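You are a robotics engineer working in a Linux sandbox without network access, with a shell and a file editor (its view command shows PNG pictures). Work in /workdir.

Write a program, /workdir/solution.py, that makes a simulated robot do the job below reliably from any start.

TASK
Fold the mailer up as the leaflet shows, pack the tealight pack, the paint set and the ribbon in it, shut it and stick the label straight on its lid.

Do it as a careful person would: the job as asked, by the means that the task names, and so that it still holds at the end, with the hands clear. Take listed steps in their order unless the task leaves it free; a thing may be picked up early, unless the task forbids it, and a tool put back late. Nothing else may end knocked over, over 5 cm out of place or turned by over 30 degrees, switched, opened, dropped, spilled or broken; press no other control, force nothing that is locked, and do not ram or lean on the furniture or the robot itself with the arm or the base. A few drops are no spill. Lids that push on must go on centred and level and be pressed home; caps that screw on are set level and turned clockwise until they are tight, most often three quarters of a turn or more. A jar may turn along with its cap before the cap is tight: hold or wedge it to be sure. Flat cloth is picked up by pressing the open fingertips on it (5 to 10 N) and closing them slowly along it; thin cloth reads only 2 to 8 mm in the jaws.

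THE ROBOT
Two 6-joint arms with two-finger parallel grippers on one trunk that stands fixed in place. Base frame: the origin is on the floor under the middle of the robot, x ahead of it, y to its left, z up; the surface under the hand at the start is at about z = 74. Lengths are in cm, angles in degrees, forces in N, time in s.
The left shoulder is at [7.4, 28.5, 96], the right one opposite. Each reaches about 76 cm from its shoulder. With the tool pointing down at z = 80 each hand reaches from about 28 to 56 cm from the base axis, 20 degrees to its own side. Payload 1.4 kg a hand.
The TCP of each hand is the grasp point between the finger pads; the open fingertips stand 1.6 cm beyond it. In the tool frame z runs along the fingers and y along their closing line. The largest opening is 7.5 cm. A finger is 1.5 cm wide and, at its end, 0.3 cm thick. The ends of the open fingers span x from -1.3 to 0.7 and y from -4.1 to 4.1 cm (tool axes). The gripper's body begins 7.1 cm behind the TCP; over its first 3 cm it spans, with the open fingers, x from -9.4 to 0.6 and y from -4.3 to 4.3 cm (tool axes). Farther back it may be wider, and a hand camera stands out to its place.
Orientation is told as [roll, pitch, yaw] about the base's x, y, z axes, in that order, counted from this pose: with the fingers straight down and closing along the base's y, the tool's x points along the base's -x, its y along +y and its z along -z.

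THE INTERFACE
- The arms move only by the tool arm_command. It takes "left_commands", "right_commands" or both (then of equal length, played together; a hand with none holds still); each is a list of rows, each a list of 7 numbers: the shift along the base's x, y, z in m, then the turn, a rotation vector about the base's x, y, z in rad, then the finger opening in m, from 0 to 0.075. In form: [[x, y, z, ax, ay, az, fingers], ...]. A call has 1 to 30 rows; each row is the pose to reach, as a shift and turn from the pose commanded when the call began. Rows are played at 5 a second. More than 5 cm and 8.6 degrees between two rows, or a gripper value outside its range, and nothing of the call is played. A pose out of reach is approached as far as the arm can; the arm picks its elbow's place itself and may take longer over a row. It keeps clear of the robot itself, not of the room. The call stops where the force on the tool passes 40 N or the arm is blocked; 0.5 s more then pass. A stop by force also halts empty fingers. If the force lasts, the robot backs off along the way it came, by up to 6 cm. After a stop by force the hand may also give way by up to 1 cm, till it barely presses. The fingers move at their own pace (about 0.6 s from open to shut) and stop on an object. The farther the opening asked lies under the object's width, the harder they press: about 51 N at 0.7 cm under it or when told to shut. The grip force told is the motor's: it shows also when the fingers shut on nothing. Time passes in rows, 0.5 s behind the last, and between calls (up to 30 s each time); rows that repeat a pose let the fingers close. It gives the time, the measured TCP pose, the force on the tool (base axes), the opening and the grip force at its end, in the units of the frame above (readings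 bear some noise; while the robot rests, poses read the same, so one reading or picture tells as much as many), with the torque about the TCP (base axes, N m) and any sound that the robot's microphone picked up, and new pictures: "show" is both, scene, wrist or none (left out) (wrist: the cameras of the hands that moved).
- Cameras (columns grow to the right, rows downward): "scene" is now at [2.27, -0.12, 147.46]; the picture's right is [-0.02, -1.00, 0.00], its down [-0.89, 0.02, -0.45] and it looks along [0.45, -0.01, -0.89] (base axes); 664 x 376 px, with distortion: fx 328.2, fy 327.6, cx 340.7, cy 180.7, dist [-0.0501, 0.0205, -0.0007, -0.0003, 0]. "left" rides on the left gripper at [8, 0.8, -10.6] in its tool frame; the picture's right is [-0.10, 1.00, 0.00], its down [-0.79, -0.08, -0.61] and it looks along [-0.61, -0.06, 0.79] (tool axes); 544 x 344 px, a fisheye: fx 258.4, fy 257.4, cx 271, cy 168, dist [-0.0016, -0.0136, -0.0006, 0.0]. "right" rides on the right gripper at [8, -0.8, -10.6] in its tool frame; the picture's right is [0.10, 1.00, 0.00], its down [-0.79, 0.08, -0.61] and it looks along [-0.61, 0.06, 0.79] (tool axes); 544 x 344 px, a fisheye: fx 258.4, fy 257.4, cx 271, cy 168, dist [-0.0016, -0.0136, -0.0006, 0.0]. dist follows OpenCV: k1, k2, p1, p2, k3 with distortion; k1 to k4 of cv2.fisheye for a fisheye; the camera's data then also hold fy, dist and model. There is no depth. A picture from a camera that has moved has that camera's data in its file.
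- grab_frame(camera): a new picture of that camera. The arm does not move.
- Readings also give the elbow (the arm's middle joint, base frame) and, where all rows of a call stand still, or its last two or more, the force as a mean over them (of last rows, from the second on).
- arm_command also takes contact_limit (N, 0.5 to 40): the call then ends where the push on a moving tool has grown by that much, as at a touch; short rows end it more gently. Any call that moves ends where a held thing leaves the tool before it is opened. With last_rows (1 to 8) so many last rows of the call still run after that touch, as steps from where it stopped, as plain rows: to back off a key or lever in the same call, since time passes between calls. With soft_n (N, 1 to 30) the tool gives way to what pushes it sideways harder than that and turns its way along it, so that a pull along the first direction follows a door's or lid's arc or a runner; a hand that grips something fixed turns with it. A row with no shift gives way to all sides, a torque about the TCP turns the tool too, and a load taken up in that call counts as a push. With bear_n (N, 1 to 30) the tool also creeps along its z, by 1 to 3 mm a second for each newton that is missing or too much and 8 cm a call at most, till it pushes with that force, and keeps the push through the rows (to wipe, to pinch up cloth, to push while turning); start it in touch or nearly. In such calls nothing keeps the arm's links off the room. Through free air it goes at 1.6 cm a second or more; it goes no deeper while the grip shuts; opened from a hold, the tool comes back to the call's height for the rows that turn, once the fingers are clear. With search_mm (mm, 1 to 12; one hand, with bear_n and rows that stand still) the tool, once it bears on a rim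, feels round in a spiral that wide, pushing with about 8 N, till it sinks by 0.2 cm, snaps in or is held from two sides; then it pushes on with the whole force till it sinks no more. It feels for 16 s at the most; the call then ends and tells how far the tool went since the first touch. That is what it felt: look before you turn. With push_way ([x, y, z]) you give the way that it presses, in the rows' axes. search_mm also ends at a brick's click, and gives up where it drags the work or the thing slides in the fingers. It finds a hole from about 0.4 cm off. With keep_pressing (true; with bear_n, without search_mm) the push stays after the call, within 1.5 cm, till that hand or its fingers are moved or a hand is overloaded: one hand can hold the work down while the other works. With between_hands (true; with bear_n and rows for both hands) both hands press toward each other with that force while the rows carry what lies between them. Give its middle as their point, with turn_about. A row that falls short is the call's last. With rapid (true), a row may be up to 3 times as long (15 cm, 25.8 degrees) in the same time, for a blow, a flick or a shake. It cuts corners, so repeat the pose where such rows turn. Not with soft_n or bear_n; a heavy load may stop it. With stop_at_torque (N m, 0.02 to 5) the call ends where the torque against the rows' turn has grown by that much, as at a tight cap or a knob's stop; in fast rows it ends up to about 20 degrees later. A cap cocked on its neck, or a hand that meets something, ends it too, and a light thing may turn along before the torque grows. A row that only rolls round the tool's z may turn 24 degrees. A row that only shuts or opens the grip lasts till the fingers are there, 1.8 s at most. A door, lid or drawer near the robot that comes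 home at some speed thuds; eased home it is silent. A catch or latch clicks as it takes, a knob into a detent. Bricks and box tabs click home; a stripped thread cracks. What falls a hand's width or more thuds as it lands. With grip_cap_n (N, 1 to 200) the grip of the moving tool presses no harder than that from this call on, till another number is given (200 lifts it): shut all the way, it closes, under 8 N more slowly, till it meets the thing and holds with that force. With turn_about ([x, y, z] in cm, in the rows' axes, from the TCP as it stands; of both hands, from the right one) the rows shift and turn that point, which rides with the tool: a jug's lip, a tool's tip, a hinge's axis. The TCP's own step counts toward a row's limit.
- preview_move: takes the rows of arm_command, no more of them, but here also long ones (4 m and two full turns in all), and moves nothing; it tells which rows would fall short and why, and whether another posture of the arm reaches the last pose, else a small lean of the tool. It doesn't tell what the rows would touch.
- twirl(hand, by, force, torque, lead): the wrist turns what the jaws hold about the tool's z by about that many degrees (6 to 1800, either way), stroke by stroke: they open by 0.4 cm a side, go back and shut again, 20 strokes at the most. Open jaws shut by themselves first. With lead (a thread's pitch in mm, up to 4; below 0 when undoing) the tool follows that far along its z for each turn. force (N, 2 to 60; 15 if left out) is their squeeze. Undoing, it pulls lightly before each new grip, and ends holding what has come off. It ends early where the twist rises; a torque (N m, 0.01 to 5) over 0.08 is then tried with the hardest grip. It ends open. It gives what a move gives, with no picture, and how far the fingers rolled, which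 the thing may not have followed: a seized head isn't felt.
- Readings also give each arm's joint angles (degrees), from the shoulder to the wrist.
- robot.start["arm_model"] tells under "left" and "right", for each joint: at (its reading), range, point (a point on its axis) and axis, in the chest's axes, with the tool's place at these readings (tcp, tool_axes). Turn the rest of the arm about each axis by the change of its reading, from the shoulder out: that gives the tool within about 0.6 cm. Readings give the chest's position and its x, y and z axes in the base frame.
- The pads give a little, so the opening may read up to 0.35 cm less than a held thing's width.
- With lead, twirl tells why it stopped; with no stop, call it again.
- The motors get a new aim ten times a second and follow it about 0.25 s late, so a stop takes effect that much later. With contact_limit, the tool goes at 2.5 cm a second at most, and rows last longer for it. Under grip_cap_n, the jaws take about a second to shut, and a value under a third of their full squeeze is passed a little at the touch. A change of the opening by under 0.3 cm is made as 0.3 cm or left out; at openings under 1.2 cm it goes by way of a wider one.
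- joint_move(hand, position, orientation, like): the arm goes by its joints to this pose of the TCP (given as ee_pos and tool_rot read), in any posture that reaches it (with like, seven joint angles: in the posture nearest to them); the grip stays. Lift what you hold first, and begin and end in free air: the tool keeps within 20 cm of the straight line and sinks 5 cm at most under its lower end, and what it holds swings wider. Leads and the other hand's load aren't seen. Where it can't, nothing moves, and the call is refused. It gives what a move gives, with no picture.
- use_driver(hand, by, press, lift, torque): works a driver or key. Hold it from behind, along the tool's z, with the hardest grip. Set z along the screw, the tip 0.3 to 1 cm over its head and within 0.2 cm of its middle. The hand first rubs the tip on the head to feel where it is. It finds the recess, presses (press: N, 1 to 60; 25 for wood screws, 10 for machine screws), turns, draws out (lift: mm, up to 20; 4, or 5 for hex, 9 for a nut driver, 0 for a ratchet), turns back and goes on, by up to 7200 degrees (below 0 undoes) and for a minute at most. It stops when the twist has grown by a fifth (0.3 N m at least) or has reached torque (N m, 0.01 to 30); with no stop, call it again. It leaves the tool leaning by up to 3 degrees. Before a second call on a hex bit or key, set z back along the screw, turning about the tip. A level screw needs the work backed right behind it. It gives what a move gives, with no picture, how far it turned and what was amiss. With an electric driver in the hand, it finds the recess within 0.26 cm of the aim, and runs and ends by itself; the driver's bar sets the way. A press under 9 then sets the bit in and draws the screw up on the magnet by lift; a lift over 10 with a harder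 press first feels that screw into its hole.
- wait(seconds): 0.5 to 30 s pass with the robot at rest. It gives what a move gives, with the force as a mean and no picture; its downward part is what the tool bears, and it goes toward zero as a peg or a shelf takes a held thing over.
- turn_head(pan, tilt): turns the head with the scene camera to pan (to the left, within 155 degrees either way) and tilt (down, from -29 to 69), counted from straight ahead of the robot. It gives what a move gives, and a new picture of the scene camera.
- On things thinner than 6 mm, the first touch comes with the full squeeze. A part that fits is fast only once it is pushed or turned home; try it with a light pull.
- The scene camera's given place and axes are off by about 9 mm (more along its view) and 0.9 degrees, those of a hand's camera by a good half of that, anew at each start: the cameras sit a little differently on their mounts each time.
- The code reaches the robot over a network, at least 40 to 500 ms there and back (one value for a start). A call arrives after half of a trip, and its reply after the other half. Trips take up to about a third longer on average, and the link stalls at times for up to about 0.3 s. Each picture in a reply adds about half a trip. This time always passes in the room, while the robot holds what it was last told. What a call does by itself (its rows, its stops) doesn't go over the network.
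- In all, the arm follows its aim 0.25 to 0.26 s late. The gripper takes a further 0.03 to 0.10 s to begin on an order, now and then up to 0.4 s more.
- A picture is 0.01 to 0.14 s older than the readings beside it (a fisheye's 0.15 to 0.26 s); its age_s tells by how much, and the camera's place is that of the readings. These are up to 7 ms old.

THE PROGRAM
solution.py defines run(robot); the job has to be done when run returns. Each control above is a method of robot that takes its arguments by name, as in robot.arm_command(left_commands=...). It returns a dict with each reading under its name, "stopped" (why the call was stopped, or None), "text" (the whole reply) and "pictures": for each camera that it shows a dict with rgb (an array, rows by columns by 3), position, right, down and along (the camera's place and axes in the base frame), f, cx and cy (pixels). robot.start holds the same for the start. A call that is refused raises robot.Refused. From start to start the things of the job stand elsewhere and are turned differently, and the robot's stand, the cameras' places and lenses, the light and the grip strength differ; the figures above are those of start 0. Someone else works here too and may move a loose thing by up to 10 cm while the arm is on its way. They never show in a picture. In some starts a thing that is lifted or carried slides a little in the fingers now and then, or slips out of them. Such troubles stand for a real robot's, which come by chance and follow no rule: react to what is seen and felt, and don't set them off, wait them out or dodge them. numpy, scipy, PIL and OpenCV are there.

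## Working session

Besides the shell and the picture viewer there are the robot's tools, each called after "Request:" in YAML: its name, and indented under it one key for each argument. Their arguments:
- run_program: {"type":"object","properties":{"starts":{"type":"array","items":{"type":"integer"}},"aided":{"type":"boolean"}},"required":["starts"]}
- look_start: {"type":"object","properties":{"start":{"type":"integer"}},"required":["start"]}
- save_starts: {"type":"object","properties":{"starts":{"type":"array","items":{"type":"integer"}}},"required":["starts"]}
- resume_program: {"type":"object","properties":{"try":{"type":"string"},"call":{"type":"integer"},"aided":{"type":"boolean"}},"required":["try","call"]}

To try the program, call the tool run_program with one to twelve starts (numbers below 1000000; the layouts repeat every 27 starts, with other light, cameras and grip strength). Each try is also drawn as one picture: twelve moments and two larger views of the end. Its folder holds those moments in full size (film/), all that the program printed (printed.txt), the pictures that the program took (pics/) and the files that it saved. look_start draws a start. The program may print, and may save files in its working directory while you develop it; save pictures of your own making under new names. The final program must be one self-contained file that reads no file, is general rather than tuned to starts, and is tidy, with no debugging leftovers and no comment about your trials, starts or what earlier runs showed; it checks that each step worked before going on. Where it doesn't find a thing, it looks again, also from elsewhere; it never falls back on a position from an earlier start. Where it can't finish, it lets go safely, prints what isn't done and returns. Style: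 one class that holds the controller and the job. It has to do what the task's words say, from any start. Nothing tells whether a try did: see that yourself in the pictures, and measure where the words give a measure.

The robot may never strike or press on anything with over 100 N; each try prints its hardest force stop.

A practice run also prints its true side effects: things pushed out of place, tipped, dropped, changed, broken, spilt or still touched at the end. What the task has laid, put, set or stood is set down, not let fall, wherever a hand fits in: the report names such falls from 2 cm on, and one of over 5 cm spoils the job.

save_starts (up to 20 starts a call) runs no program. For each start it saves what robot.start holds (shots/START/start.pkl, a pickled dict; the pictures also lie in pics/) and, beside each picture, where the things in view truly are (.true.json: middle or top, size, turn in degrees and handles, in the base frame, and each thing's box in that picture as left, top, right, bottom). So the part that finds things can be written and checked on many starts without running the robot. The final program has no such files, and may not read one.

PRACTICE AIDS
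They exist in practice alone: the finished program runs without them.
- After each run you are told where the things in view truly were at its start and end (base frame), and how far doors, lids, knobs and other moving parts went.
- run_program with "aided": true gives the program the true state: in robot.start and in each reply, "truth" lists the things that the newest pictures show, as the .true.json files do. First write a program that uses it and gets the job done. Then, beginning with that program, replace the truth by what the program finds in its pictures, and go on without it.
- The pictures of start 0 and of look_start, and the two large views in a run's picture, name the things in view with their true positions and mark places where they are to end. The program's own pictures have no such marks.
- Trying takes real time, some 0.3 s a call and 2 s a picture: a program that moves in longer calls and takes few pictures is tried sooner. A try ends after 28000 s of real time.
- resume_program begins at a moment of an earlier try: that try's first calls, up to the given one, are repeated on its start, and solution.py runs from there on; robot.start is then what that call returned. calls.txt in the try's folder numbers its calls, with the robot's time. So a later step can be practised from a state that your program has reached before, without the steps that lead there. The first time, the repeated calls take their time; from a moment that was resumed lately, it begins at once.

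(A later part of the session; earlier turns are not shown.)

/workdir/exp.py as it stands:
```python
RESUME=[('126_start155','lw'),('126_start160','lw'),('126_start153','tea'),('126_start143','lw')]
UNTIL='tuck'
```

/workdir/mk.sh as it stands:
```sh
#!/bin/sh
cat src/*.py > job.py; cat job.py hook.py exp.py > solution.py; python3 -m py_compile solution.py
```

```bash
cd /workdir && ./mk.sh && cp job.py solution.py && wc solution.py && awk 'length>120' solution.py | wc -l && python -c "import solution" && ls
```

```text
  1821  11598 100370 solution.py
0
__pycache__
cal1.py
cal2.py
cal3.py
cal4.py
core.py
cs.py
cs2.py
cs3.py
dev.py
dry.py
dry2.py
e1.py
ed.py
exp.py
exp_close.py
exp_ear.py
exp_label.py
exp_left.py
exp_lid.py
exp_pack.py
exp_pv.py
exp_roll.py
exp_side.py
exp_tuck.py
f.sh
fit0.py
ft.py
geo.py
geo2.py
hook.py
job.py
kin.py
lay.py
lg.sh
loc_test.py
mk.sh
mont.py
o.sh
off.py
old
opt.py
out.sh
pics
pvfit.py
runs
shots
sm.sh
sn.py
snaps.py
solution.py
src
st
start0
sweep.py
t1.py
t10.py
t11.py
t12.py
t13.py
t14.py
t15.py
t16.py
t17.py
t18.py
t19.py
t2.py
t20.py
t21.py
t22.py
t23.py
t24.py
t25.py
t26.py
t27.py
t28.py
t29.py
t3.py
t30.py
t31.py
t32.py
t4.py
t5.py
t6.py
t7.py
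t8.py
t9.py
tips.py
tools.py
view
```

Request:
run_program:
  starts: [162,163,164,165,166,167,168,169,170,171]
  aided: false

```text
start 162: the program ran to its end; ended at 1012 s after 810 calls; force stops 0; side effects: none; picture: runs/129_start162/film.png
truly, at the start (base frame, cm): mailer middle [35.5, 4.3, 74.1], turned -86.0 degrees; tealight pack middle [34.2, -44.4, 75.9], turned -28.0 degrees; mailer inside top [35.9, 4.3, 74.3], turned -86.0 degrees; paint set middle [38.8, -36.7, 75.9], turned -35.0 degrees; ribbon middle [43.3, -28.9, 75.8], turned -31.0 degrees; label middle [44.5, 41.0, 81.5], turned -90.0 degrees; project board middle [38.8, -36.7, 74.4], turned -31.0 degrees; mailer right inner wall middle [36.8, -15.6, 74.1], turned to 0.0 degrees (shut 90.0, open 0.0); mailer front wall middle [26.8, 3.7, 74.1], turned to 0.0 degrees (shut 90.0, open 0.0); mailer right wall top middle [36.6, -12.2, 74.1], turned to 0.0 degrees (shut 90.0, open 0.0); mailer left front ear middle [26.1, 15.7, 74.1], turned to -0.0 degrees (shut 90.0, open 0.0); mailer right outer wall middle [36.4, -8.7, 74.1], turned to -0.0 degrees (shut 90.0, open 0.0); mailer left outer wall middle [34.6, 17.2, 74.1], turned to -0.0 degrees (shut 90.0, open 0.0); mailer right front ear middle [27.7, -8.3, 74.1], turned to -0.0 degrees (shut 90.0, open 0.0); mailer left wall top middle [34.4, 20.7, 74.1], turned to 0.0 degrees (shut 90.0, open 0.0); mailer back wall middle [44.3, 4.9, 74.1], turned to -0.0 degrees (shut 90.0, open 0.0)
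truly, at the end (base frame, cm): mailer middle [38.2, -1.7, 74.1], turned -91.0 degrees; label middle [38.1, -1.4, 80.4], turned -91.0 degrees; project board middle [38.8, -36.7, 74.4], turned -31.0 degrees; label feeder middle [49.5, 41.0, 77.7], turned -90.0 degrees; mailer right wall top middle [38.0, -11.2, 80.5], turned to 88.6 degrees (shut 90.0, open 0.0); mailer right outer wall middle [38.0, -11.5, 77.3], turned to 89.6 degrees (shut 90.0, open 0.0); mailer right inner wall middle [38.0, -10.8, 77.4], turned to 90.8 degrees (shut 90.0, open 0.0); mailer left wall top middle [38.3, 7.8, 80.4], turned to 91.6 degrees (shut 90.0, open 0.0); yellow t-shirt middle [61.7, -52.9, 77.4], its own corners (two of the hem, then the upper outer ends) [[71.4, -49.7, 74.3], [62.1, -49.4, 74.1], [54.8, -45.7, 74.4], [65.1, -62.5, 74.1]], the middle of its top edge [52.2, -57.0, 75.1], 23% lying open; mailer left outer wall middle [38.4, 8.2, 77.3], turned to 89.6 degrees (shut 90.0, open 0.0); mailer left inner wall middle [38.3, 7.5, 77.3], turned to 87.7 degrees (shut 90.0, open 0.0); mailer lid middle [38.2, -1.7, 80.2], turned to 91.2 degrees (shut 90.0, open 0.0)
truly, parts that move: mailer right inner wall turns from 90 (shut) to 0 (open) degrees: 0 at the start, 0 to 111 on the way, 90.8 at the end; mailer front wall turns from 90 (shut) to 0 (open) degrees: 0 at the start, 0 to 115.7 on the way, 89.2 at the end; mailer right wall top turns from 90 (shut) to 0 (open) degrees: 0 at the start, 0 to 98 on the way, 88.6 at the end; mailer left front ear turns from 90 (shut) to 0 (open) degrees: -0 at the start, -0.8 to 170.2 on the way, 89.5 at the end; mailer right outer wall turns from 90 (shut) to 0 (open) degrees: -0 at the start, -0.8 to 90.4 on the way, 89.6 at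 the end; mailer left outer wall turns from 90 (shut) to 0 (open) degrees: -0 at the start, -0 to 90.4 on the way, 89.6 at the end; mailer right front ear turns from 90 (shut) to 0 (open) degrees: -0 at the start, -0 to 170.3 on the way, 89.5 at the end; mailer left wall top turns from 90 (shut) to 0 (open) degrees: 0 at the start, 0 to 97.8 on the way, 91.6 at the end
The mailer is folded, packed, shut and labelled.

start 163: the program ran to its end; ended at 843 s after 775 calls; force stops 0; side effects: none; picture: runs/129_start163/film.png
truly, at the start (base frame, cm): mailer middle [35.9, -2.0, 74.1], turned -92.0 degrees; tealight pack middle [41.2, -49.8, 75.9], turned 4.0 degrees; mailer inside top [36.3, -2.0, 74.3], turned -92.0 degrees; paint set middle [40.9, -40.8, 75.9], turned -3.0 degrees; ribbon middle [40.7, -31.8, 75.8], turned 1.0 degrees; label middle [44.5, 36.0, 81.5], turned -90.0 degrees; mailer front wall middle [27.2, -1.7, 74.1], turned to 0.0 degrees (shut 90.0, open 0.0); mailer left front ear middle [27.7, 10.3, 74.1], turned to -0.0 degrees (shut 90.0, open 0.0); mailer left outer wall middle [36.4, 11.0, 74.1], turned to -0.0 degrees (shut 90.0, open 0.0); mailer left wall top middle [36.5, 14.5, 74.1], turned to 0.0 degrees (shut 90.0, open 0.0); mailer right front ear middle [26.9, -13.7, 74.1], turned to -0.0 degrees (shut 90.0, open 0.0); mailer back wall middle [44.7, -2.3, 74.1], turned to -0.0 degrees (shut 90.0, open 0.0); mailer right outer wall middle [35.5, -15.0, 74.1], turned to -0.0 degrees (shut 90.0, open 0.0); mailer left inner wall middle [36.6, 17.9, 74.1], turned to 0.0 degrees (shut 90.0, open 0.0); mailer left back ear middle [45.0, 9.7, 74.1], turned to 0.0 degrees (shut 90.0, open 0.0); mailer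 right inner wall middle [35.3, -21.9, 74.1], turned to 0.0 degrees (shut 90.0, open 0.0)
truly, at the end (base frame, cm): mailer middle [39.6, -1.2, 74.1], turned -89.0 degrees; mailer inside top [40.0, -1.1, 74.3], turned -89.0 degrees; label middle [39.6, -1.5, 80.4], turned -90.0 degrees; project board middle [41.0, -40.8, 74.4], turned 1.0 degrees; label feeder middle [49.5, 36.0, 77.7], turned -90.0 degrees; mailer right wall top middle [39.8, -10.7, 80.4], turned to 91.2 degrees (shut 90.0, open 0.0); mailer right outer wall middle [39.8, -11.0, 77.3], turned to 89.6 degrees (shut 90.0, open 0.0); mailer right inner wall middle [39.8, -10.3, 77.3], turned to 88.1 degrees (shut 90.0, open 0.0); mailer right lid wing middle [39.8, -9.8, 77.9], turned to 92.0 degrees (shut 90.0, open 0.0); mailer left wall top middle [39.4, 8.4, 80.4], turned to 91.2 degrees (shut 90.0, open 0.0); yellow t-shirt middle [61.7, -57.9, 77.4], its own corners (two of the hem, then the upper outer ends) [[71.4, -54.7, 74.3], [62.1, -54.4, 74.1], [54.8, -50.7, 74.4], [65.1, -67.5, 74.1]], the middle of its top edge [52.2, -62.0, 75.1], 23% lying open; mailer left outer wall middle [39.4, 8.7, 77.3], turned to 89.6 degrees (shut 90.0, open 0.0); mailer left inner wall middle [39.4, 8.0, 77.3], turned to 88.1 degrees (shut 90.0, open 0.0)
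truly, parts that move: mailer front wall turns from 90 (shut) to 0 (open) degrees: 0 at the start, 0 to 114.5 on the way, 89.2 at the end; mailer left front ear turns from 90 (shut) to 0 (open) degrees: -0 at the start, -0.6 to 171 on the way, 89.5 at the end; mailer left outer wall turns from 90 (shut) to 0 (open) degrees: -0 at the start, -0 to 90 on the way, 89.6 at the end; mailer left wall top turns from 90 (shut) to 0 (open) degrees: 0 at the start, 0 to 97.8 on the way, 91.2 at the end; mailer right front ear turns from 90 (shut) to 0 (open) degrees: -0 at the start, -0 to 170.4 on the way, 89.5 at the end; mailer back wall turns from 90 (shut) to 0 (open) degrees: -0 at the start, -0.2 to 162.2 on the way, 91.2 at the end; mailer right outer wall turns from 90 (shut) to 0 (open) degrees: -0 at the start, -0 to 90.3 on the way, 89.6 at the end; mailer left inner wall turns from 90 (shut) to 0 (open) degrees: 0 at the start, 0 to 111.3 on the way, 88.1 at the end
The mailer is folded, packed, shut and labelled.

start 164: the program ran to its end; ended at 960 s after 884 calls; force stops 1, the hardest at 40 N; side effects: none; picture: runs/129_start164/film.png
truly, at the start (base frame, cm): mailer middle [42.1, -15.1, 74.1], turned -64.0 degrees; tealight pack middle [37.3, -41.8, 75.9], turned -108.0 degrees; mailer inside top [42.4, -14.9, 74.3], turned -64.0 degrees; paint set middle [45.7, -45.0, 75.9], turned -115.0 degrees; ribbon middle [54.1, -48.1, 75.8], turned -111.0 degrees; label middle [49.5, 26.0, 81.5], turned -90.0 degrees; mailer left inner wall middle [33.3, 2.8, 74.1], turned to 0.0 degrees (shut 90.0, open 0.0); mailer left wall top middle [34.8, -0.3, 74.1], turned to 0.0 degrees (shut 90.0, open 0.0); mailer left front ear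 middle [29.0, -8.1, 74.1], turned to -0.0 degrees (shut 90.0, open 0.0); mailer left outer wall middle [36.4, -3.4, 74.1], turned to -0.0 degrees (shut 90.0, open 0.0); mailer right front ear middle [39.6, -29.7, 74.1], turned to -0.0 degrees (shut 90.0, open 0.0); mailer left back ear middle [44.6, -0.5, 74.1], turned to 0.0 degrees (shut 90.0, open 0.0); mailer front wall middle [34.2, -19.0, 74.1], turned to 0.0 degrees (shut 90.0, open 0.0); mailer right outer wall middle [47.8, -26.8, 74.1], turned to -0.0 degrees (shut 90.0, open 0.0); mailer right wall top middle [49.3, -29.9, 74.1], turned to 0.0 degrees (shut 90.0, open 0.0); project board middle [45.7, -45.0, 74.4], turned -111.0 degrees
truly, at the end (base frame, cm): mailer middle [39.1, -6.2, 74.1], turned -91.0 degrees; label middle [39.6, -5.8, 80.4], turned -94.0 degrees; project board middle [45.7, -45.0, 74.4], turned -111.0 degrees; mailer right wall top middle [39.0, -15.7, 80.5], turned to 89.5 degrees (shut 90.0, open 0.0); mailer right outer wall middle [39.0, -16.0, 77.3], turned to 89.6 degrees (shut 90.0, open 0.0); label feeder middle [54.5, 26.0, 77.7], turned -90.0 degrees; mailer right inner wall middle [39.0, -15.3, 77.4], turned to 89.9 degrees (shut 90.0, open 0.0); mailer right lid wing middle [39.1, -14.7, 77.9], turned to 92.8 degrees (shut 90.0, open 0.0); mailer lid middle [39.2, -6.2, 80.2], turned to 91.2 degrees (shut 90.0, open 0.0); mailer front wall middle [33.5, -6.1, 77.3], turned to 89.2 degrees (shut 90.0, open 0.0); mailer left wall top middle [39.3, 3.4, 80.4], turned to 92.3 degrees (shut 90.0, open 0.0); mailer left outer wall middle [39.3, 3.7, 77.3], turned to 89.6 degrees (shut 90.0, open 0.0); mailer back wall middle [44.7, -6.3, 77.3], turned to 91.2 degrees (shut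 90.0, open 0.0); mailer left inner wall middle [39.3, 3.0, 77.3], turned to 87.0 degrees (shut 90.0, open 0.0); mailer left lid wing middle [39.4, 2.4, 77.9], turned to 93.1 degrees (shut 90.0, open 0.0)
truly, parts that move: mailer left inner wall turns from 90 (shut) to 0 (open) degrees: 0 at the start, 0 to 105.5 on the way, 87 at the end; mailer left wall top turns from 90 (shut) to 0 (open) degrees: 0 at the start, 0 to 98.1 on the way, 92.3 at the end; mailer left front ear turns from 90 (shut) to 0 (open) degrees: -0 at the start, -0.7 to 167.3 on the way, 89.5 at the end; mailer left outer wall turns from 90 (shut) to 0 (open) degrees: -0 at the start, -0 to 90.2 on the way, 89.6 at the end; mailer right front ear turns from 90 (shut) to 0 (open) degrees: -0 at the start, -0 to 170.5 on the way, 89.5 at the end; mailer left back ear turns from 90 (shut) to 0 (open) degrees: 0 at the start, -40.9 to 171.7 on the way, 89.5 at the end; mailer front wall turns from 90 (shut) to 0 (open) degrees: 0 at the start, 0 to 116.6 on the way, 89.2 at the end; mailer right outer wall turns from 90 (shut) to 0 (open) degrees: -0 at the start, -0.2 to 90.4 on the way, 89.6 at the end
The mailer is folded, packed, shut and labelled.

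start 165: the program ran to its end; ended at 923 s after 843 calls; force stops 0; side effects: none; picture: runs/129_start165/film.png
truly, at the start (base frame, cm): mailer middle [40.9, -13.1, 74.1], turned -109.0 degrees; tealight pack middle [53.2, -40.7, 75.9], turned 104.0 degrees; mailer inside top [41.3, -13.2, 74.3], turned -109.0 degrees; paint set middle [44.3, -42.4, 75.9], turned 97.0 degrees; ribbon middle [35.5, -44.1, 75.8], turned 101.0 degrees; label middle [49.5, 31.0, 81.5], turned -90.0 degrees; mailer left front ear middle [36.8, 1.1, 74.1], turned to -0.0 degrees (shut 90.0, open 0.0); mailer front wall middle [32.7, -10.2, 74.1], turned to 0.0 degrees (shut 90.0, open 0.0); mailer left outer wall middle [45.3, -0.8, 74.1], turned to -0.0 degrees (shut 90.0, open 0.0); mailer left wall top middle [46.4, 2.5, 74.1], turned to 0.0 degrees (shut 90.0, open 0.0); mailer left inner wall middle [47.6, 5.7, 74.1], turned to 0.0 degrees (shut 90.0, open 0.0); mailer right front ear middle [28.8, -21.5, 74.1], turned to -0.0 degrees (shut 90.0, open 0.0); mailer left back ear middle [53.1, -4.6, 74.1], turned to 0.0 degrees (shut 90.0, open 0.0); mailer right inner wall middle [34.3, -31.9, 74.1], turned to 0.0 degrees (shut 90.0, open 0.0); project board middle [44.3, -42.4, 74.4], turned 101.0 degrees; mailer back wall middle [49.3, -16.0, 74.1], turned to -0.0 degrees (shut 90.0, open 0.0)
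truly, at the end (base frame, cm): mailer middle [39.1, -5.6, 74.1], turned -92.0 degrees; label middle [39.0, -6.0, 80.4], turned -93.0 degrees; project board middle [44.3, -42.4, 74.4], turned 101.0 degrees; mailer right wall top middle [38.7, -15.1, 80.4], turned to 91.0 degrees (shut 90.0, open 0.0); label feeder middle [54.5, 31.0, 77.7], turned -90.0 degrees; mailer right outer wall middle [38.7, -15.4, 77.3], turned to 89.6 degrees (shut 90.0, open 0.0); mailer right inner wall middle [38.7, -14.7, 77.3], turned to 88.4 degrees (shut 90.0, open 0.0); mailer right lid wing middle [38.8, -14.2, 77.9], turned to 91.6 degrees (shut 90.0, open 0.0); mailer lid middle [39.1, -5.6, 80.2], turned to 91.2 degrees (shut 90.0, open 0.0); mailer front wall middle [33.4, -5.4, 77.3], turned to 89.2 degrees (shut 90.0, open 0.0); mailer left wall top middle [39.5, 3.9, 80.4], turned to 91.0 degrees (shut 90.0, open 0.0); mailer back wall middle [44.7, -5.8, 77.3], turned to 91.2 degrees (shut 90.0, open 0.0); mailer left outer wall middle [39.5, 4.2, 77.3], turned to 89.6 degrees (shut 90.0, open 0.0); mailer left inner wall middle [39.5, 3.5, 77.3], turned to 88.3 degrees (shut 90.0, open 0.0); mailer left lid wing middle [39.5, 3.0, 77.9], turned to 93.2 degrees (shut 90.0, open 0.0)
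truly, parts that move: mailer left front ear turns from 90 (shut) to 0 (open) degrees: -0 at the start, -0.6 to 170.3 on the way, 89.5 at the end; mailer front wall turns from 90 (shut) to 0 (open) degrees: 0 at the start, 0 to 117.4 on the way, 89.2 at the end; mailer left outer wall turns from 90 (shut) to 0 (open) degrees: -0 at the start, -0 to 90.3 on the way, 89.6 at the end; mailer left wall top turns from 90 (shut) to 0 (open) degrees: 0 at the start, 0 to 97.9 on the way, 91 at the end; mailer left inner wall turns from 90 (shut) to 0 (open) degrees: 0 at the start, 0 to 108.5 on the way, 88.3 at the end; mailer right front ear turns from 90 (shut) to 0 (open) degrees: -0 at the start, -0 to 170.9 on the way, 89.5 at the end; mailer left back ear turns from 90 (shut) to 0 (open) degrees: 0 at the start, -36.8 to 171.8 on the way, 89.5 at the end; mailer right inner wall turns from 90 (shut) to 0 (open) degrees: 0 at the start, 0 to 111.3 on the way, 88.4 at the end
The mailer is folded, packed, shut and labelled.

start 166: the program ran to its end; ended at 846 s after 768 calls; force stops 0; side effects: none; picture: runs/129_start166/film.png
truly, at the start (base frame, cm): mailer middle [34.2, 2.3, 74.1], turned -89.0 degrees; tealight pack middle [30.3, -36.1, 75.9], turned -77.0 degrees; mailer inside top [34.6, 2.3, 74.3], turned -89.0 degrees; paint set middle [39.2, -34.6, 75.9], turned -84.0 degrees; ribbon middle [48.1, -33.1, 75.8], turned -80.0 degrees; label middle [39.5, 36.0, 81.5], turned -90.0 degrees; mailer front wall middle [25.5, 2.2, 74.1], turned to 0.0 degrees (shut 90.0, open 0.0); mailer left front ear middle [25.5, 14.2, 74.1], turned to -0.0 degrees (shut 90.0, open 0.0); mailer right front ear middle [25.7, -9.8, 74.1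], turned to -0.0 degrees (shut 90.0, open 0.0); mailer left outer wall middle [34.1, 15.3, 74.1], turned to -0.0 degrees (shut 90.0, open 0.0); mailer back wall middle [43.1, 2.4, 74.1], turned to -0.0 degrees (shut 90.0, open 0.0); mailer right outer wall middle [34.4, -10.7, 74.1], turned to -0.0 degrees (shut 90.0, open 0.0); mailer left wall top middle [34.1, 18.8, 74.1], turned to 0.0 degrees (shut 90.0, open 0.0); mailer left back ear middle [42.8, 14.4, 74.1], turned to 0.0 degrees (shut 90.0, open 0.0); mailer right wall top middle [34.4, -14.2, 74.1], turned to 0.0 degrees (shut 90.0, open 0.0); mailer left inner wall middle [34.0, 22.2, 74.1], turned to 0.0 degrees (shut 90.0, open 0.0)
truly, at the end (base frame, cm): mailer middle [38.1, -4.6, 74.1], turned -91.0 degrees; label middle [38.0, -4.9, 80.4], turned -91.0 degrees; label feeder middle [44.4, 36.1, 77.7], turned -91.0 degrees; project board middle [39.2, -34.6, 74.4], turned -80.0 degrees; mailer right wall top middle [37.9, -14.1, 80.4], turned to 90.8 degrees (shut 90.0, open 0.0); mailer right outer wall middle [37.9, -14.5, 77.3], turned to 89.6 degrees (shut 90.0, open 0.0); mailer right inner wall middle [37.9, -13.8, 77.3], turned to 88.5 degrees (shut 90.0, open 0.0); mailer right lid wing middle [38.0, -13.2, 77.9], turned to 92.4 degrees (shut 90.0, open 0.0); yellow t-shirt middle [56.7, -57.9, 77.4], its own corners (two of the hem, then the upper outer ends) [[66.4, -54.7, 74.3], [57.1, -54.4, 74.1], [49.8, -50.7, 74.4], [60.1, -67.5, 74.1]], the middle of its top edge [47.2, -62.0, 75.1], 23% lying open; mailer left wall top middle [38.2, 4.9, 80.4], turned to 90.7 degrees (shut 90.0, open 0.0); mailer lid middle [38.1, -4.6, 80.2], turned to 91.2 degrees (shut 90.0, open 0.0); mailer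 left outer wall middle [38.2, 5.2, 77.3], turned to 89.6 degrees (shut 90.0, open 0.0); mailer front wall middle [32.4, -4.5, 77.3], turned to 89.2 degrees (shut 90.0, open 0.0); mailer left inner wall middle [38.2, 4.5, 77.3], turned to 88.7 degrees (shut 90.0, open 0.0); mailer back wall middle [43.6, -4.7, 77.3], turned to 91.2 degrees (shut 90.0, open 0.0)
truly, parts that move: mailer front wall turns from 90 (shut) to 0 (open) degrees: 0 at the start, 0 to 115.4 on the way, 89.2 at the end; mailer left front ear turns from 90 (shut) to 0 (open) degrees: -0 at the start, -0.6 to 169.9 on the way, 89.5 at the end; mailer right front ear turns from 90 (shut) to 0 (open) degrees: -0 at the start, -0 to 169.5 on the way, 89.5 at the end; mailer left outer wall turns from 90 (shut) to 0 (open) degrees: -0 at the start, -0 to 90.4 on the way, 89.6 at the end; mailer back wall turns from 90 (shut) to 0 (open) degrees: -0 at the start, -0.2 to 162.3 on the way, 91.2 at the end; mailer right outer wall turns from 90 (shut) to 0 (open) degrees: -0 at the start, -0.1 to 90.3 on the way, 89.6 at the end; mailer left wall top turns from 90 (shut) to 0 (open) degrees: 0 at the start, 0 to 97.9 on the way, 90.7 at the end; mailer left back ear turns from 90 (shut) to 0 (open) degrees: 0 at the start, -41.5 to 171 on the way, 89.5 at the end
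The mailer is folded, packed, shut and labelled.

start 167: the program ran to its end; ended at 895 s after 758 calls; force stops 0; side effects: none; picture: runs/129_start167/film.png
truly, at the start (base frame, cm): mailer middle [42.6, -3.6, 74.1], turned -86.0 degrees; tealight pack middle [42.2, -40.5, 75.9], turned -73.0 degrees; mailer inside top [43.0, -3.6, 74.3], turned -86.0 degrees; paint set middle [50.9, -38.3, 75.9], turned -80.0 degrees; ribbon middle [59.6, -36.1, 75.8], turned -76.0 degrees; label middle [54.5, 31.0, 81.5], turned -90.0 degrees; mailer left front ear middle [33.0, 7.7, 74.1], turned to -0.0 degrees (shut 90.0, open 0.0); mailer front wall middle [33.8, -4.3, 74.1], turned to -0.0 degrees (shut 90.0, open 0.0); mailer left outer wall middle [41.6, 9.4, 74.1], turned to -0.0 degrees (shut 90.0, open 0.0); mailer left wall top middle [41.3, 12.8, 74.1], turned to 0.0 degrees (shut 90.0, open 0.0); mailer left inner wall middle [41.0, 16.3, 74.1], turned to 0.0 degrees (shut 90.0, open 0.0); mailer right front ear middle [34.9, -16.2, 74.1], turned to -0.0 degrees (shut 90.0, open 0.0); mailer left back ear middle [50.3, 9.0, 74.1], turned to 0.0 degrees (shut 90.0, open 0.0); mailer back wall middle [51.4, -2.9, 74.1], turned to -0.0 degrees (shut 90.0, open 0.0); mailer right outer wall middle [43.6, -16.6, 74.1], turned to -0.0 degrees (shut 90.0, open 0.0); mailer right wall top middle [43.8, -20.0, 74.1], turned to 0.0 degrees (shut 90.0, open 0.0)
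truly, at the end (base frame, cm): label middle [37.2, -3.4, 80.4], turned -96.0 degrees; project board middle [50.9, -38.3, 74.4], turned -76.0 degrees; mailer right wall top middle [36.5, -12.7, 80.5], turned to 89.9 degrees (shut 90.0, open 0.0); mailer right outer wall middle [36.5, -13.1, 77.3], turned to 89.6 degrees (shut 90.0, open 0.0); mailer right inner wall middle [36.5, -12.3, 77.4], turned to 89.4 degrees (shut 90.0, open 0.0); label feeder middle [59.5, 31.0, 77.7], turned -90.0 degrees; mailer right lid wing middle [36.6, -11.7, 77.9], turned to 94.1 degrees (shut 90.0, open 0.0); mailer left wall top middle [38.1, 6.3, 80.4], turned to 91.1 degrees (shut 90.0, open 0.0); mailer left outer wall middle [38.1, 6.6, 77.3], turned to 89.6 degrees (shut 90.0, open 0.0); mailer left inner wall middle [38.0, 5.9, 77.3], turned to 88.2 degrees (shut 90.0, open 0.0); mailer lid middle [37.3, -3.2, 80.2], turned to 91.2 degrees (shut 90.0, open 0.0); mailer front wall middle [31.6, -2.8, 77.3], turned to 89.2 degrees (shut 90.0, open 0.0); mailer tuck flap middle [31.9, -2.8, 77.2], turned to 88.4 degrees (shut 90.0, open 0.0)
truly, parts that move: mailer left front ear turns from 90 (shut) to 0 (open) degrees: -0 at the start, -0.5 to 169.9 on the way, 89.5 at the end; mailer front wall turns from 90 (shut) to 0 (open) degrees: -0 at the start, -0 to 114.8 on the way, 89.2 at the end; mailer left outer wall turns from 90 (shut) to 0 (open) degrees: -0 at the start, -0 to 90.3 on the way, 89.6 at the end; mailer left wall top turns from 90 (shut) to 0 (open) degrees: 0 at the start, 0 to 98.1 on the way, 91.1 at the end; mailer left inner wall turns from 90 (shut) to 0 (open) degrees: 0 at the start, 0 to 110.3 on the way, 88.2 at the end; mailer right front ear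 turns from 90 (shut) to 0 (open) degrees: -0 at the start, -0 to 170.3 on the way, 89.5 at the end; mailer left back ear turns from 90 (shut) to 0 (open) degrees: 0 at the start, -39.8 to 165.3 on the way, 89.5 at the end; mailer back wall turns from 90 (shut) to 0 (open) degrees: -0 at the start, -0.1 to 161.9 on the way, 91 at the end
The mailer is folded, packed, shut and labelled.

start 168: the program ran to its end; ended at 986 s after 878 calls; force stops 0; side effects: none; picture: runs/129_start168/film.png
truly, at the start (base frame, cm): mailer middle [35.7, 2.1, 74.1], turned -117.0 degrees; tealight pack middle [39.4, -42.3, 75.9], turned -12.0 degrees; mailer inside top [36.0, 2.0, 74.3], turned -117.0 degrees; paint set middle [41.8, -33.6, 75.9], turned -19.0 degrees; ribbon middle [44.2, -24.9, 75.8], turned -15.0 degrees; label middle [44.5, 41.0, 81.5], turned -90.0 degrees; mailer front wall middle [27.9, 6.2, 74.1], turned to 0.0 degrees (shut 90.0, open 0.0); mailer right inner wall middle [26.6, -15.6, 74.1], turned to 0.0 degrees (shut 90.0, open 0.0); mailer right front ear middle [22.5, -4.6, 74.1], turned to -0.0 degrees (shut 90.0, open 0.0); mailer right wall top middle [28.1, -12.5, 74.1], turned to 0.0 degrees (shut 90.0, open 0.0); mailer right back ear middle [37.9, -12.5, 74.1], turned to 0.0 degrees (shut 90.0, open 0.0); project board middle [41.8, -33.6, 74.4], turned -15.0 degrees; mailer left front ear middle [33.4, 16.8, 74.1], turned to -0.0 degrees (shut 90.0, open 0.0); mailer right outer wall middle [29.7, -9.4, 74.1], turned to -0.0 degrees (shut 90.0, open 0.0); mailer right lid wing middle [46.2, -15.7, 74.1], turned to 0.0 degrees (shut 90.0, open 0.0); mailer left outer wall middle [41.6, 13.7, 74.1], turned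 to -0.0 degrees (shut 90.0, open 0.0)
truly, at the end (base frame, cm): mailer middle [39.4, -1.3, 74.1], turned -92.0 degrees; label middle [39.7, -1.7, 80.4], turned -95.0 degrees; project board middle [44.3, -33.5, 74.4], turned -25.0 degrees; label feeder middle [49.5, 41.0, 77.7], turned -90.0 degrees; mailer right wall top middle [39.2, -10.8, 80.5], turned to 89.4 degrees (shut 90.0, open 0.0); mailer right outer wall middle [39.2, -11.1, 77.3], turned to 89.6 degrees (shut 90.0, open 0.0); mailer right inner wall middle [39.2, -10.4, 77.4], turned to 89.9 degrees (shut 90.0, open 0.0); yellow t-shirt middle [61.7, -52.9, 77.4], its own corners (two of the hem, then the upper outer ends) [[71.4, -49.7, 74.3], [62.1, -49.4, 74.1], [54.8, -45.7, 74.4], [65.1, -62.5, 74.1]], the middle of its top edge [52.2, -57.0, 75.1], 23% lying open; mailer right lid wing middle [39.3, -9.9, 77.9], turned to 91.2 degrees (shut 90.0, open 0.0); mailer left wall top middle [39.7, 8.3, 80.5], turned to 90.4 degrees (shut 90.0, open 0.0); mailer left outer wall middle [39.7, 8.6, 77.3], turned to 89.6 degrees (shut 90.0, open 0.0); mailer left inner wall middle [39.7, 7.9, 77.3], turned to 88.9 degrees (shut 90.0, open 0.0); mailer lid middle [39.5, -1.3, 80.2], turned to 91.2 degrees (shut 90.0, open 0.0)
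truly, parts that move: mailer front wall turns from 90 (shut) to 0 (open) degrees: 0 at the start, 0 to 116.9 on the way, 89.2 at the end; mailer right inner wall turns from 90 (shut) to 0 (open) degrees: 0 at the start, 0 to 111.3 on the way, 89.9 at the end; mailer right front ear turns from 90 (shut) to 0 (open) degrees: -0 at the start, -0 to 170.3 on the way, 89.5 at the end; mailer right wall top turns from 90 (shut) to 0 (open) degrees: 0 at the start, 0 to 97.7 on the way, 89.4 at the end; mailer right back ear turns from 90 (shut) to 0 (open) degrees: 0 at the start, -75.1 to 157.2 on the way, 89.5 at the end; mailer left front ear turns from 90 (shut) to 0 (open) degrees: -0 at the start, -1 to 170.5 on the way, 89.5 at the end; mailer right outer wall turns from 90 (shut) to 0 (open) degrees: -0 at the start, -1.1 to 90.3 on the way, 89.6 at the end; mailer right lid wing turns from 90 (shut) to 0 (open) degrees: 0 at the start, -16.4 to 172 on the way, 91.2 at the end
The mailer is folded, packed, shut and labelled.

start 169: the program ran to its end; ended at 984 s after 888 calls; force stops 0; side effects: none; picture: runs/129_start169/film.png
truly, at the start (base frame, cm): mailer middle [33.3, -5.3, 74.1], turned -104.0 degrees; tealight pack middle [56.0, -35.9, 75.9], turned 107.0 degrees; mailer inside top [33.7, -5.4, 74.3], turned -104.0 degrees; paint set middle [47.3, -38.0, 75.9], turned 100.0 degrees; ribbon middle [38.6, -40.1, 75.8], turned 104.0 degrees; label middle [39.5, 31.0, 81.5], turned -90.0 degrees; mailer front wall middle [24.8, -3.3, 74.1], turned to 0.0 degrees (shut 90.0, open 0.0); mailer right inner wall middle [28.6, -24.7, 74.1], turned to 0.0 degrees (shut 90.0, open 0.0); mailer right wall top middle [29.4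, -21.4, 74.1], turned to 0.0 degrees (shut 90.0, open 0.0); mailer left front ear middle [27.7, 8.4, 74.1], turned to -0.0 degrees (shut 90.0, open 0.0); mailer right outer wall middle [30.3, -18.0, 74.1], turned to -0.0 degrees (shut 90.0, open 0.0); mailer left outer wall middle [36.4, 7.3, 74.1], turned to -0.0 degrees (shut 90.0, open 0.0); mailer right back ear middle [38.9, -19.0, 74.1], turned to 0.0 degrees (shut 90.0, open 0.0); mailer right front ear middle [22.1, -15.0, 74.1], turned to -0.0 degrees (shut 90.0, open 0.0); mailer left wall top middle [37.2, 10.7, 74.1], turned to 0.0 degrees (shut 90.0, open 0.0); mailer back wall middle [41.9, -7.4, 74.1], turned to -0.0 degrees (shut 90.0, open 0.0)
truly, at the end (base frame, cm): mailer middle [38.1, -5.8, 74.1], turned -91.0 degrees; label middle [37.8, -5.8, 80.4], turned -91.0 degrees; label feeder middle [44.5, 31.0, 77.7], turned -90.0 degrees; project board middle [47.3, -38.0, 74.4], turned 104.0 degrees; mailer right wall top middle [38.0, -15.3, 80.5], turned to 89.4 degrees (shut 90.0, open 0.0); mailer right outer wall middle [38.0, -15.6, 77.3], turned to 89.6 degrees (shut 90.0, open 0.0); mailer right inner wall middle [38.0, -14.9, 77.4], turned to 90.0 degrees (shut 90.0, open 0.0); mailer right lid wing middle [38.1, -14.3, 77.9], turned to 93.1 degrees (shut 90.0, open 0.0); yellow t-shirt middle [56.7, -62.9, 77.4], its own corners (two of the hem, then the upper outer ends) [[66.4, -59.7, 74.3], [57.1, -59.4, 74.1], [49.8, -55.7, 74.4], [60.1, -72.5, 74.1]], the middle of its top edge [47.2, -67.0, 75.1], 23% lying open; mailer lid middle [38.1, -5.8, 80.2], turned to 91.3 degrees (shut 90.0, open 0.0); mailer front wall middle [32.4, -5.7, 77.3], turned to 89.3 degrees (shut 90.0, open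 0.0); mailer left wall top middle [38.2, 3.7, 80.5], turned to 89.9 degrees (shut 90.0, open 0.0); mailer left outer wall middle [38.2, 4.1, 77.3], turned to 89.6 degrees (shut 90.0, open 0.0); mailer left inner wall middle [38.2, 3.4, 77.4], turned to 89.5 degrees (shut 90.0, open 0.0)
truly, parts that move: mailer front wall turns from 90 (shut) to 0 (open) degrees: 0 at the start, 0 to 119.5 on the way, 89.3 at the end; mailer right inner wall turns from 90 (shut) to 0 (open) degrees: 0 at the start, 0 to 104.9 on the way, 90 at the end; mailer right wall top turns from 90 (shut) to 0 (open) degrees: 0 at the start, 0 to 97.9 on the way, 89.4 at the end; mailer left front ear turns from 90 (shut) to 0 (open) degrees: -0 at the start, -0.6 to 170.8 on the way, 89.5 at the end; mailer right outer wall turns from 90 (shut) to 0 (open) degrees: -0 at the start, -0 to 90.4 on the way, 89.6 at the end; mailer left outer wall turns from 90 (shut) to 0 (open) degrees: -0 at the start, -0 to 90.4 on the way, 89.6 at the end; mailer right back ear turns from 90 (shut) to 0 (open) degrees: 0 at the start, -75.3 to 163.9 on the way, 89.5 at the end; mailer right front ear turns from 90 (shut) to 0 (open) degrees: -0 at the start, -0 to 170 on the way, 89.5 at the end
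The mailer is folded, packed, shut and labelled.

start 170: the program ran to its end; ended at 826 s after 829 calls; force stops 0; side effects: none; picture: runs/129_start170/film.png
truly, at the start (base frame, cm): mailer middle [32.1, -5.1, 74.1], turned -88.0 degrees; tealight pack middle [39.2, -41.3, 75.9], turned -61.0 degrees; mailer inside top [32.5, -5.1, 74.3], turned -88.0 degrees; paint set middle [47.3, -37.4, 75.9], turned -68.0 degrees; ribbon middle [55.4, -33.5, 75.8], turned -64.0 degrees; label middle [39.5, 36.0, 81.5], turned -90.0 degrees; mailer left front ear middle [23.0, 6.6, 74.1], turned to -0.0 degrees (shut 90.0, open 0.0); mailer left outer wall middle [31.7, 7.9, 74.1], turned to -0.0 degrees (shut 90.0, open 0.0); mailer left wall top middle [31.5, 11.4, 74.1], turned to 0.0 degrees (shut 90.0, open 0.0); mailer front wall middle [23.4, -5.4, 74.1], turned to 0.0 degrees (shut 90.0, open 0.0); mailer left inner wall middle [31.4, 14.8, 74.1], turned to 0.0 degrees (shut 90.0, open 0.0); mailer left back ear middle [40.4, 7.2, 74.1], turned to 0.0 degrees (shut 90.0, open 0.0); mailer back wall middle [40.9, -4.8, 74.1], turned to -0.0 degrees (shut 90.0, open 0.0); mailer right front ear middle [23.9, -17.4, 74.1], turned to -0.0 degrees (shut 90.0, open 0.0); mailer left lid wing middle [49.2, 6.6, 74.1], turned to 0.0 degrees (shut 90.0, open 0.0); mailer right outer wall middle [32.6, -18.1, 74.1], turned to -0.0 degrees (shut 90.0, open 0.0)
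truly, at the end (base frame, cm): mailer middle [38.2, -4.1, 74.1], turned -92.0 degrees; label middle [38.6, -3.7, 80.5], turned -91.0 degrees; label feeder middle [44.5, 36.0, 77.7], turned -90.0 degrees; project board middle [47.3, -37.4, 74.4], turned -64.0 degrees; mailer right wall top middle [37.8, -13.6, 80.5], turned to 89.8 degrees (shut 90.0, open 0.0); mailer right outer wall middle [37.8, -14.0, 77.3], turned to 89.6 degrees (shut 90.0, open 0.0); mailer right inner wall middle [37.8, -13.3, 77.4], turned to 89.5 degrees (shut 90.0, open 0.0); mailer right lid wing middle [37.9, -12.8, 77.9], turned to 89.6 degrees (shut 90.0, open 0.0); yellow t-shirt middle [56.7, -57.9, 77.4], its own corners (two of the hem, then the upper outer ends) [[66.4, -54.7, 74.3], [57.1, -54.4, 74.1], [49.8, -50.7, 74.4], [60.1, -67.5, 74.1]], the middle of its top edge [47.2, -62.0, 75.1], 23% lying open; mailer left wall top middle [38.5, 5.4, 80.4], turned to 90.7 degrees (shut 90.0, open 0.0); mailer left outer wall middle [38.5, 5.7, 77.3], turned to 89.6 degrees (shut 90.0, open 0.0); mailer lid middle [38.2, -4.1, 80.2], turned to 91.3 degrees (shut 90.0, open 0.0); mailer left inner wall middle [38.5, 5.0, 77.3], turned to 88.6 degrees (shut 90.0, open 0.0); mailer left lid wing middle [38.6, 4.5, 77.9], turned to 92.4 degrees (shut 90.0, open 0.0); mailer front wall middle [32.5, -3.9, 77.3], turned to 89.3 degrees (shut 90.0, open 0.0)
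truly, parts that move: mailer left front ear turns from 90 (shut) to 0 (open) degrees: -0 at the start, -0.8 to 172 on the way, 89.5 at the end; mailer left outer wall turns from 90 (shut) to 0 (open) degrees: -0 at the start, -0 to 90.4 on the way, 89.6 at the end; mailer left wall top turns from 90 (shut) to 0 (open) degrees: 0 at the start, 0 to 98 on the way, 90.7 at the end; mailer front wall turns from 90 (shut) to 0 (open) degrees: 0 at the start, 0 to 117.3 on the way, 89.3 at the end; mailer left inner wall turns from 90 (shut) to 0 (open) degrees: 0 at the start, 0 to 110.9 on the way, 88.6 at the end; mailer left back ear turns from 90 (shut) to 0 (open) degrees: 0 at the start, -42.3 to 165.6 on the way, 89.5 at the end; mailer back wall turns from 90 (shut) to 0 (open) degrees: -0 at the start, -0.2 to 162.4 on the way, 90.9 at the end; mailer right front ear turns from 90 (shut) to 0 (open) degrees: -0 at the start, -0 to 170.8 on the way, 89.5 at the end
The mailer is folded, packed, shut and labelled.

start 171: the program ran to its end; ended at 935 s after 778 calls; force stops 0; side effects: none; picture: runs/129_start171/film.png
truly, at the start (base frame, cm): mailer middle [40.0, 1.7, 74.1], turned -66.0 degrees; tealight pack middle [63.8, -29.8, 75.9], turned 107.0 degrees; mailer inside top [40.3, 1.8, 74.3], turned -66.0 degrees; paint set middle [55.1, -32.1, 75.9], turned 100.0 degrees; ribbon middle [46.4, -34.3, 75.8], turned 104.0 degrees; label middle [49.5, 41.0, 81.5], turned -90.0 degrees; mailer left outer wall middle [34.7, 13.6, 74.1], turned to -0.0 degrees (shut 90.0, open 0.0); mailer left front ear middle [27.2, 9.2, 74.1], turned to -0.0 degrees (shut 90.0, open 0.0); mailer left wall top middle [33.3, 16.8, 74.1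], turned to 0.0 degrees (shut 90.0, open 0.0); mailer left inner wall middle [31.9, 19.9, 74.1], turned to 0.0 degrees (shut 90.0, open 0.0); mailer left back ear middle [43.1, 16.1, 74.1], turned to 0.0 degrees (shut 90.0, open 0.0); mailer front wall middle [31.9, -1.9, 74.1], turned to 0.0 degrees (shut 90.0, open 0.0); mailer back wall middle [48.0, 5.2, 74.1], turned to -0.0 degrees (shut 90.0, open 0.0); mailer left lid wing middle [51.5, 18.8, 74.1], turned to 0.0 degrees (shut 90.0, open 0.0); mailer lid middle [55.9, 8.7, 74.1], turned to -0.0 degrees (shut 90.0, open 0.0); mailer right front ear middle [36.8, -12.8, 74.1], turned to -0.0 degrees (shut 90.0, open 0.0)
truly, at the end (base frame, cm): label middle [39.2, -0.9, 80.4], turned -92.0 degrees; label feeder middle [54.5, 41.0, 77.7], turned -90.0 degrees; project board middle [55.1, -32.1, 74.4], turned 104.0 degrees; mailer right wall top middle [38.8, -10.5, 80.5], turned to 89.3 degrees (shut 90.0, open 0.0); mailer right outer wall middle [38.8, -10.8, 77.3], turned to 89.6 degrees (shut 90.0, open 0.0); mailer left wall top middle [39.2, 8.6, 80.4], turned to 91.0 degrees (shut 90.0, open 0.0); mailer right inner wall middle [38.8, -10.1, 77.4], turned to 90.0 degrees (shut 90.0, open 0.0); mailer right lid wing middle [38.9, -9.5, 77.9], turned to 92.9 degrees (shut 90.0, open 0.0); mailer left outer wall middle [39.2, 8.9, 77.3], turned to 89.6 degrees (shut 90.0, open 0.0); mailer left inner wall middle [39.2, 8.2, 77.3], turned to 88.3 degrees (shut 90.0, open 0.0); yellow t-shirt middle [66.7, -52.9, 77.4], its own corners (two of the hem, then the upper outer ends) [[76.4, -49.7, 74.3], [67.1, -49.4, 74.1], [59.8, -45.7, 74.4], [70.1, -62.5, 74.1]], the middle of its top edge [57.2, -57.0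, 75.1], 23% lying open
truly, parts that move: mailer left outer wall turns from 90 (shut) to 0 (open) degrees: -0 at the start, -0 to 90.4 on the way, 89.6 at the end; mailer left front ear turns from 90 (shut) to 0 (open) degrees: -0 at the start, -0.6 to 170.4 on the way, 89.5 at the end; mailer left wall top turns from 90 (shut) to 0 (open) degrees: 0 at the start, 0 to 98.7 on the way, 91 at the end; mailer left inner wall turns from 90 (shut) to 0 (open) degrees: 0 at the start, 0 to 107.7 on the way, 88.3 at the end; mailer left back ear turns from 90 (shut) to 0 (open) degrees: 0 at the start, -38.4 to 171.5 on the way, 89.5 at the end; mailer front wall turns from 90 (shut) to 0 (open) degrees: 0 at the start, 0 to 116.3 on the way, 89.2 at the end; mailer back wall turns from 90 (shut) to 0 (open) degrees: -0 at the start, -0.2 to 161.5 on the way, 91.2 at the end; mailer left lid wing turns from 90 (shut) to 0 (open) degrees: 0 at the start, 0 to 172 on the way, 94 at the end
The mailer is folded, packed, shut and labelled.
```

```bash
cd /workdir && cmp job.py solution.py && echo same; for s in 162 163 164 165 166 167 168 169 170 171; do echo "--- $s"; cat runs/129_start$s/printed.txt; done; ls runs/129_start162 runs/129_start162/film; ls runs/129_start162/pics | wc -l; ls runs/129_start162/pics | tail -12
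```

```text
same
--- 162
The mailer is folded, packed, shut and labelled.
--- 163
The mailer is folded, packed, shut and labelled.
--- 164
The mailer is folded, packed, shut and labelled.
--- 165
The mailer is folded, packed, shut and labelled.
--- 166
The mailer is folded, packed, shut and labelled.
--- 167
The mailer is folded, packed, shut and labelled.
--- 168
The mailer is folded, packed, shut and labelled.
--- 169
The mailer is folded, packed, shut and labelled.
--- 170
The mailer is folded, packed, shut and labelled.
--- 171
The mailer is folded, packed, shut and labelled.
runs/129_start162:
calls.txt
film
film.png
pics
printed.txt
solution.py

runs/129_start162/film:
00_0s.png
01_302s.png
02_491s.png
03_609s.png
04_640s.png
05_703s.png
06_752s.png
07_802s.png
08_840s.png
09_883s.png
10_937s.png
11_1012s.png
290
795_scene.json
795_scene.png
796_scene.json
796_scene.png
799_scene.json
799_scene.png
824_scene.json
824_scene.png
835_scene.json
835_scene.png
836_scene.json
836_scene.png
```

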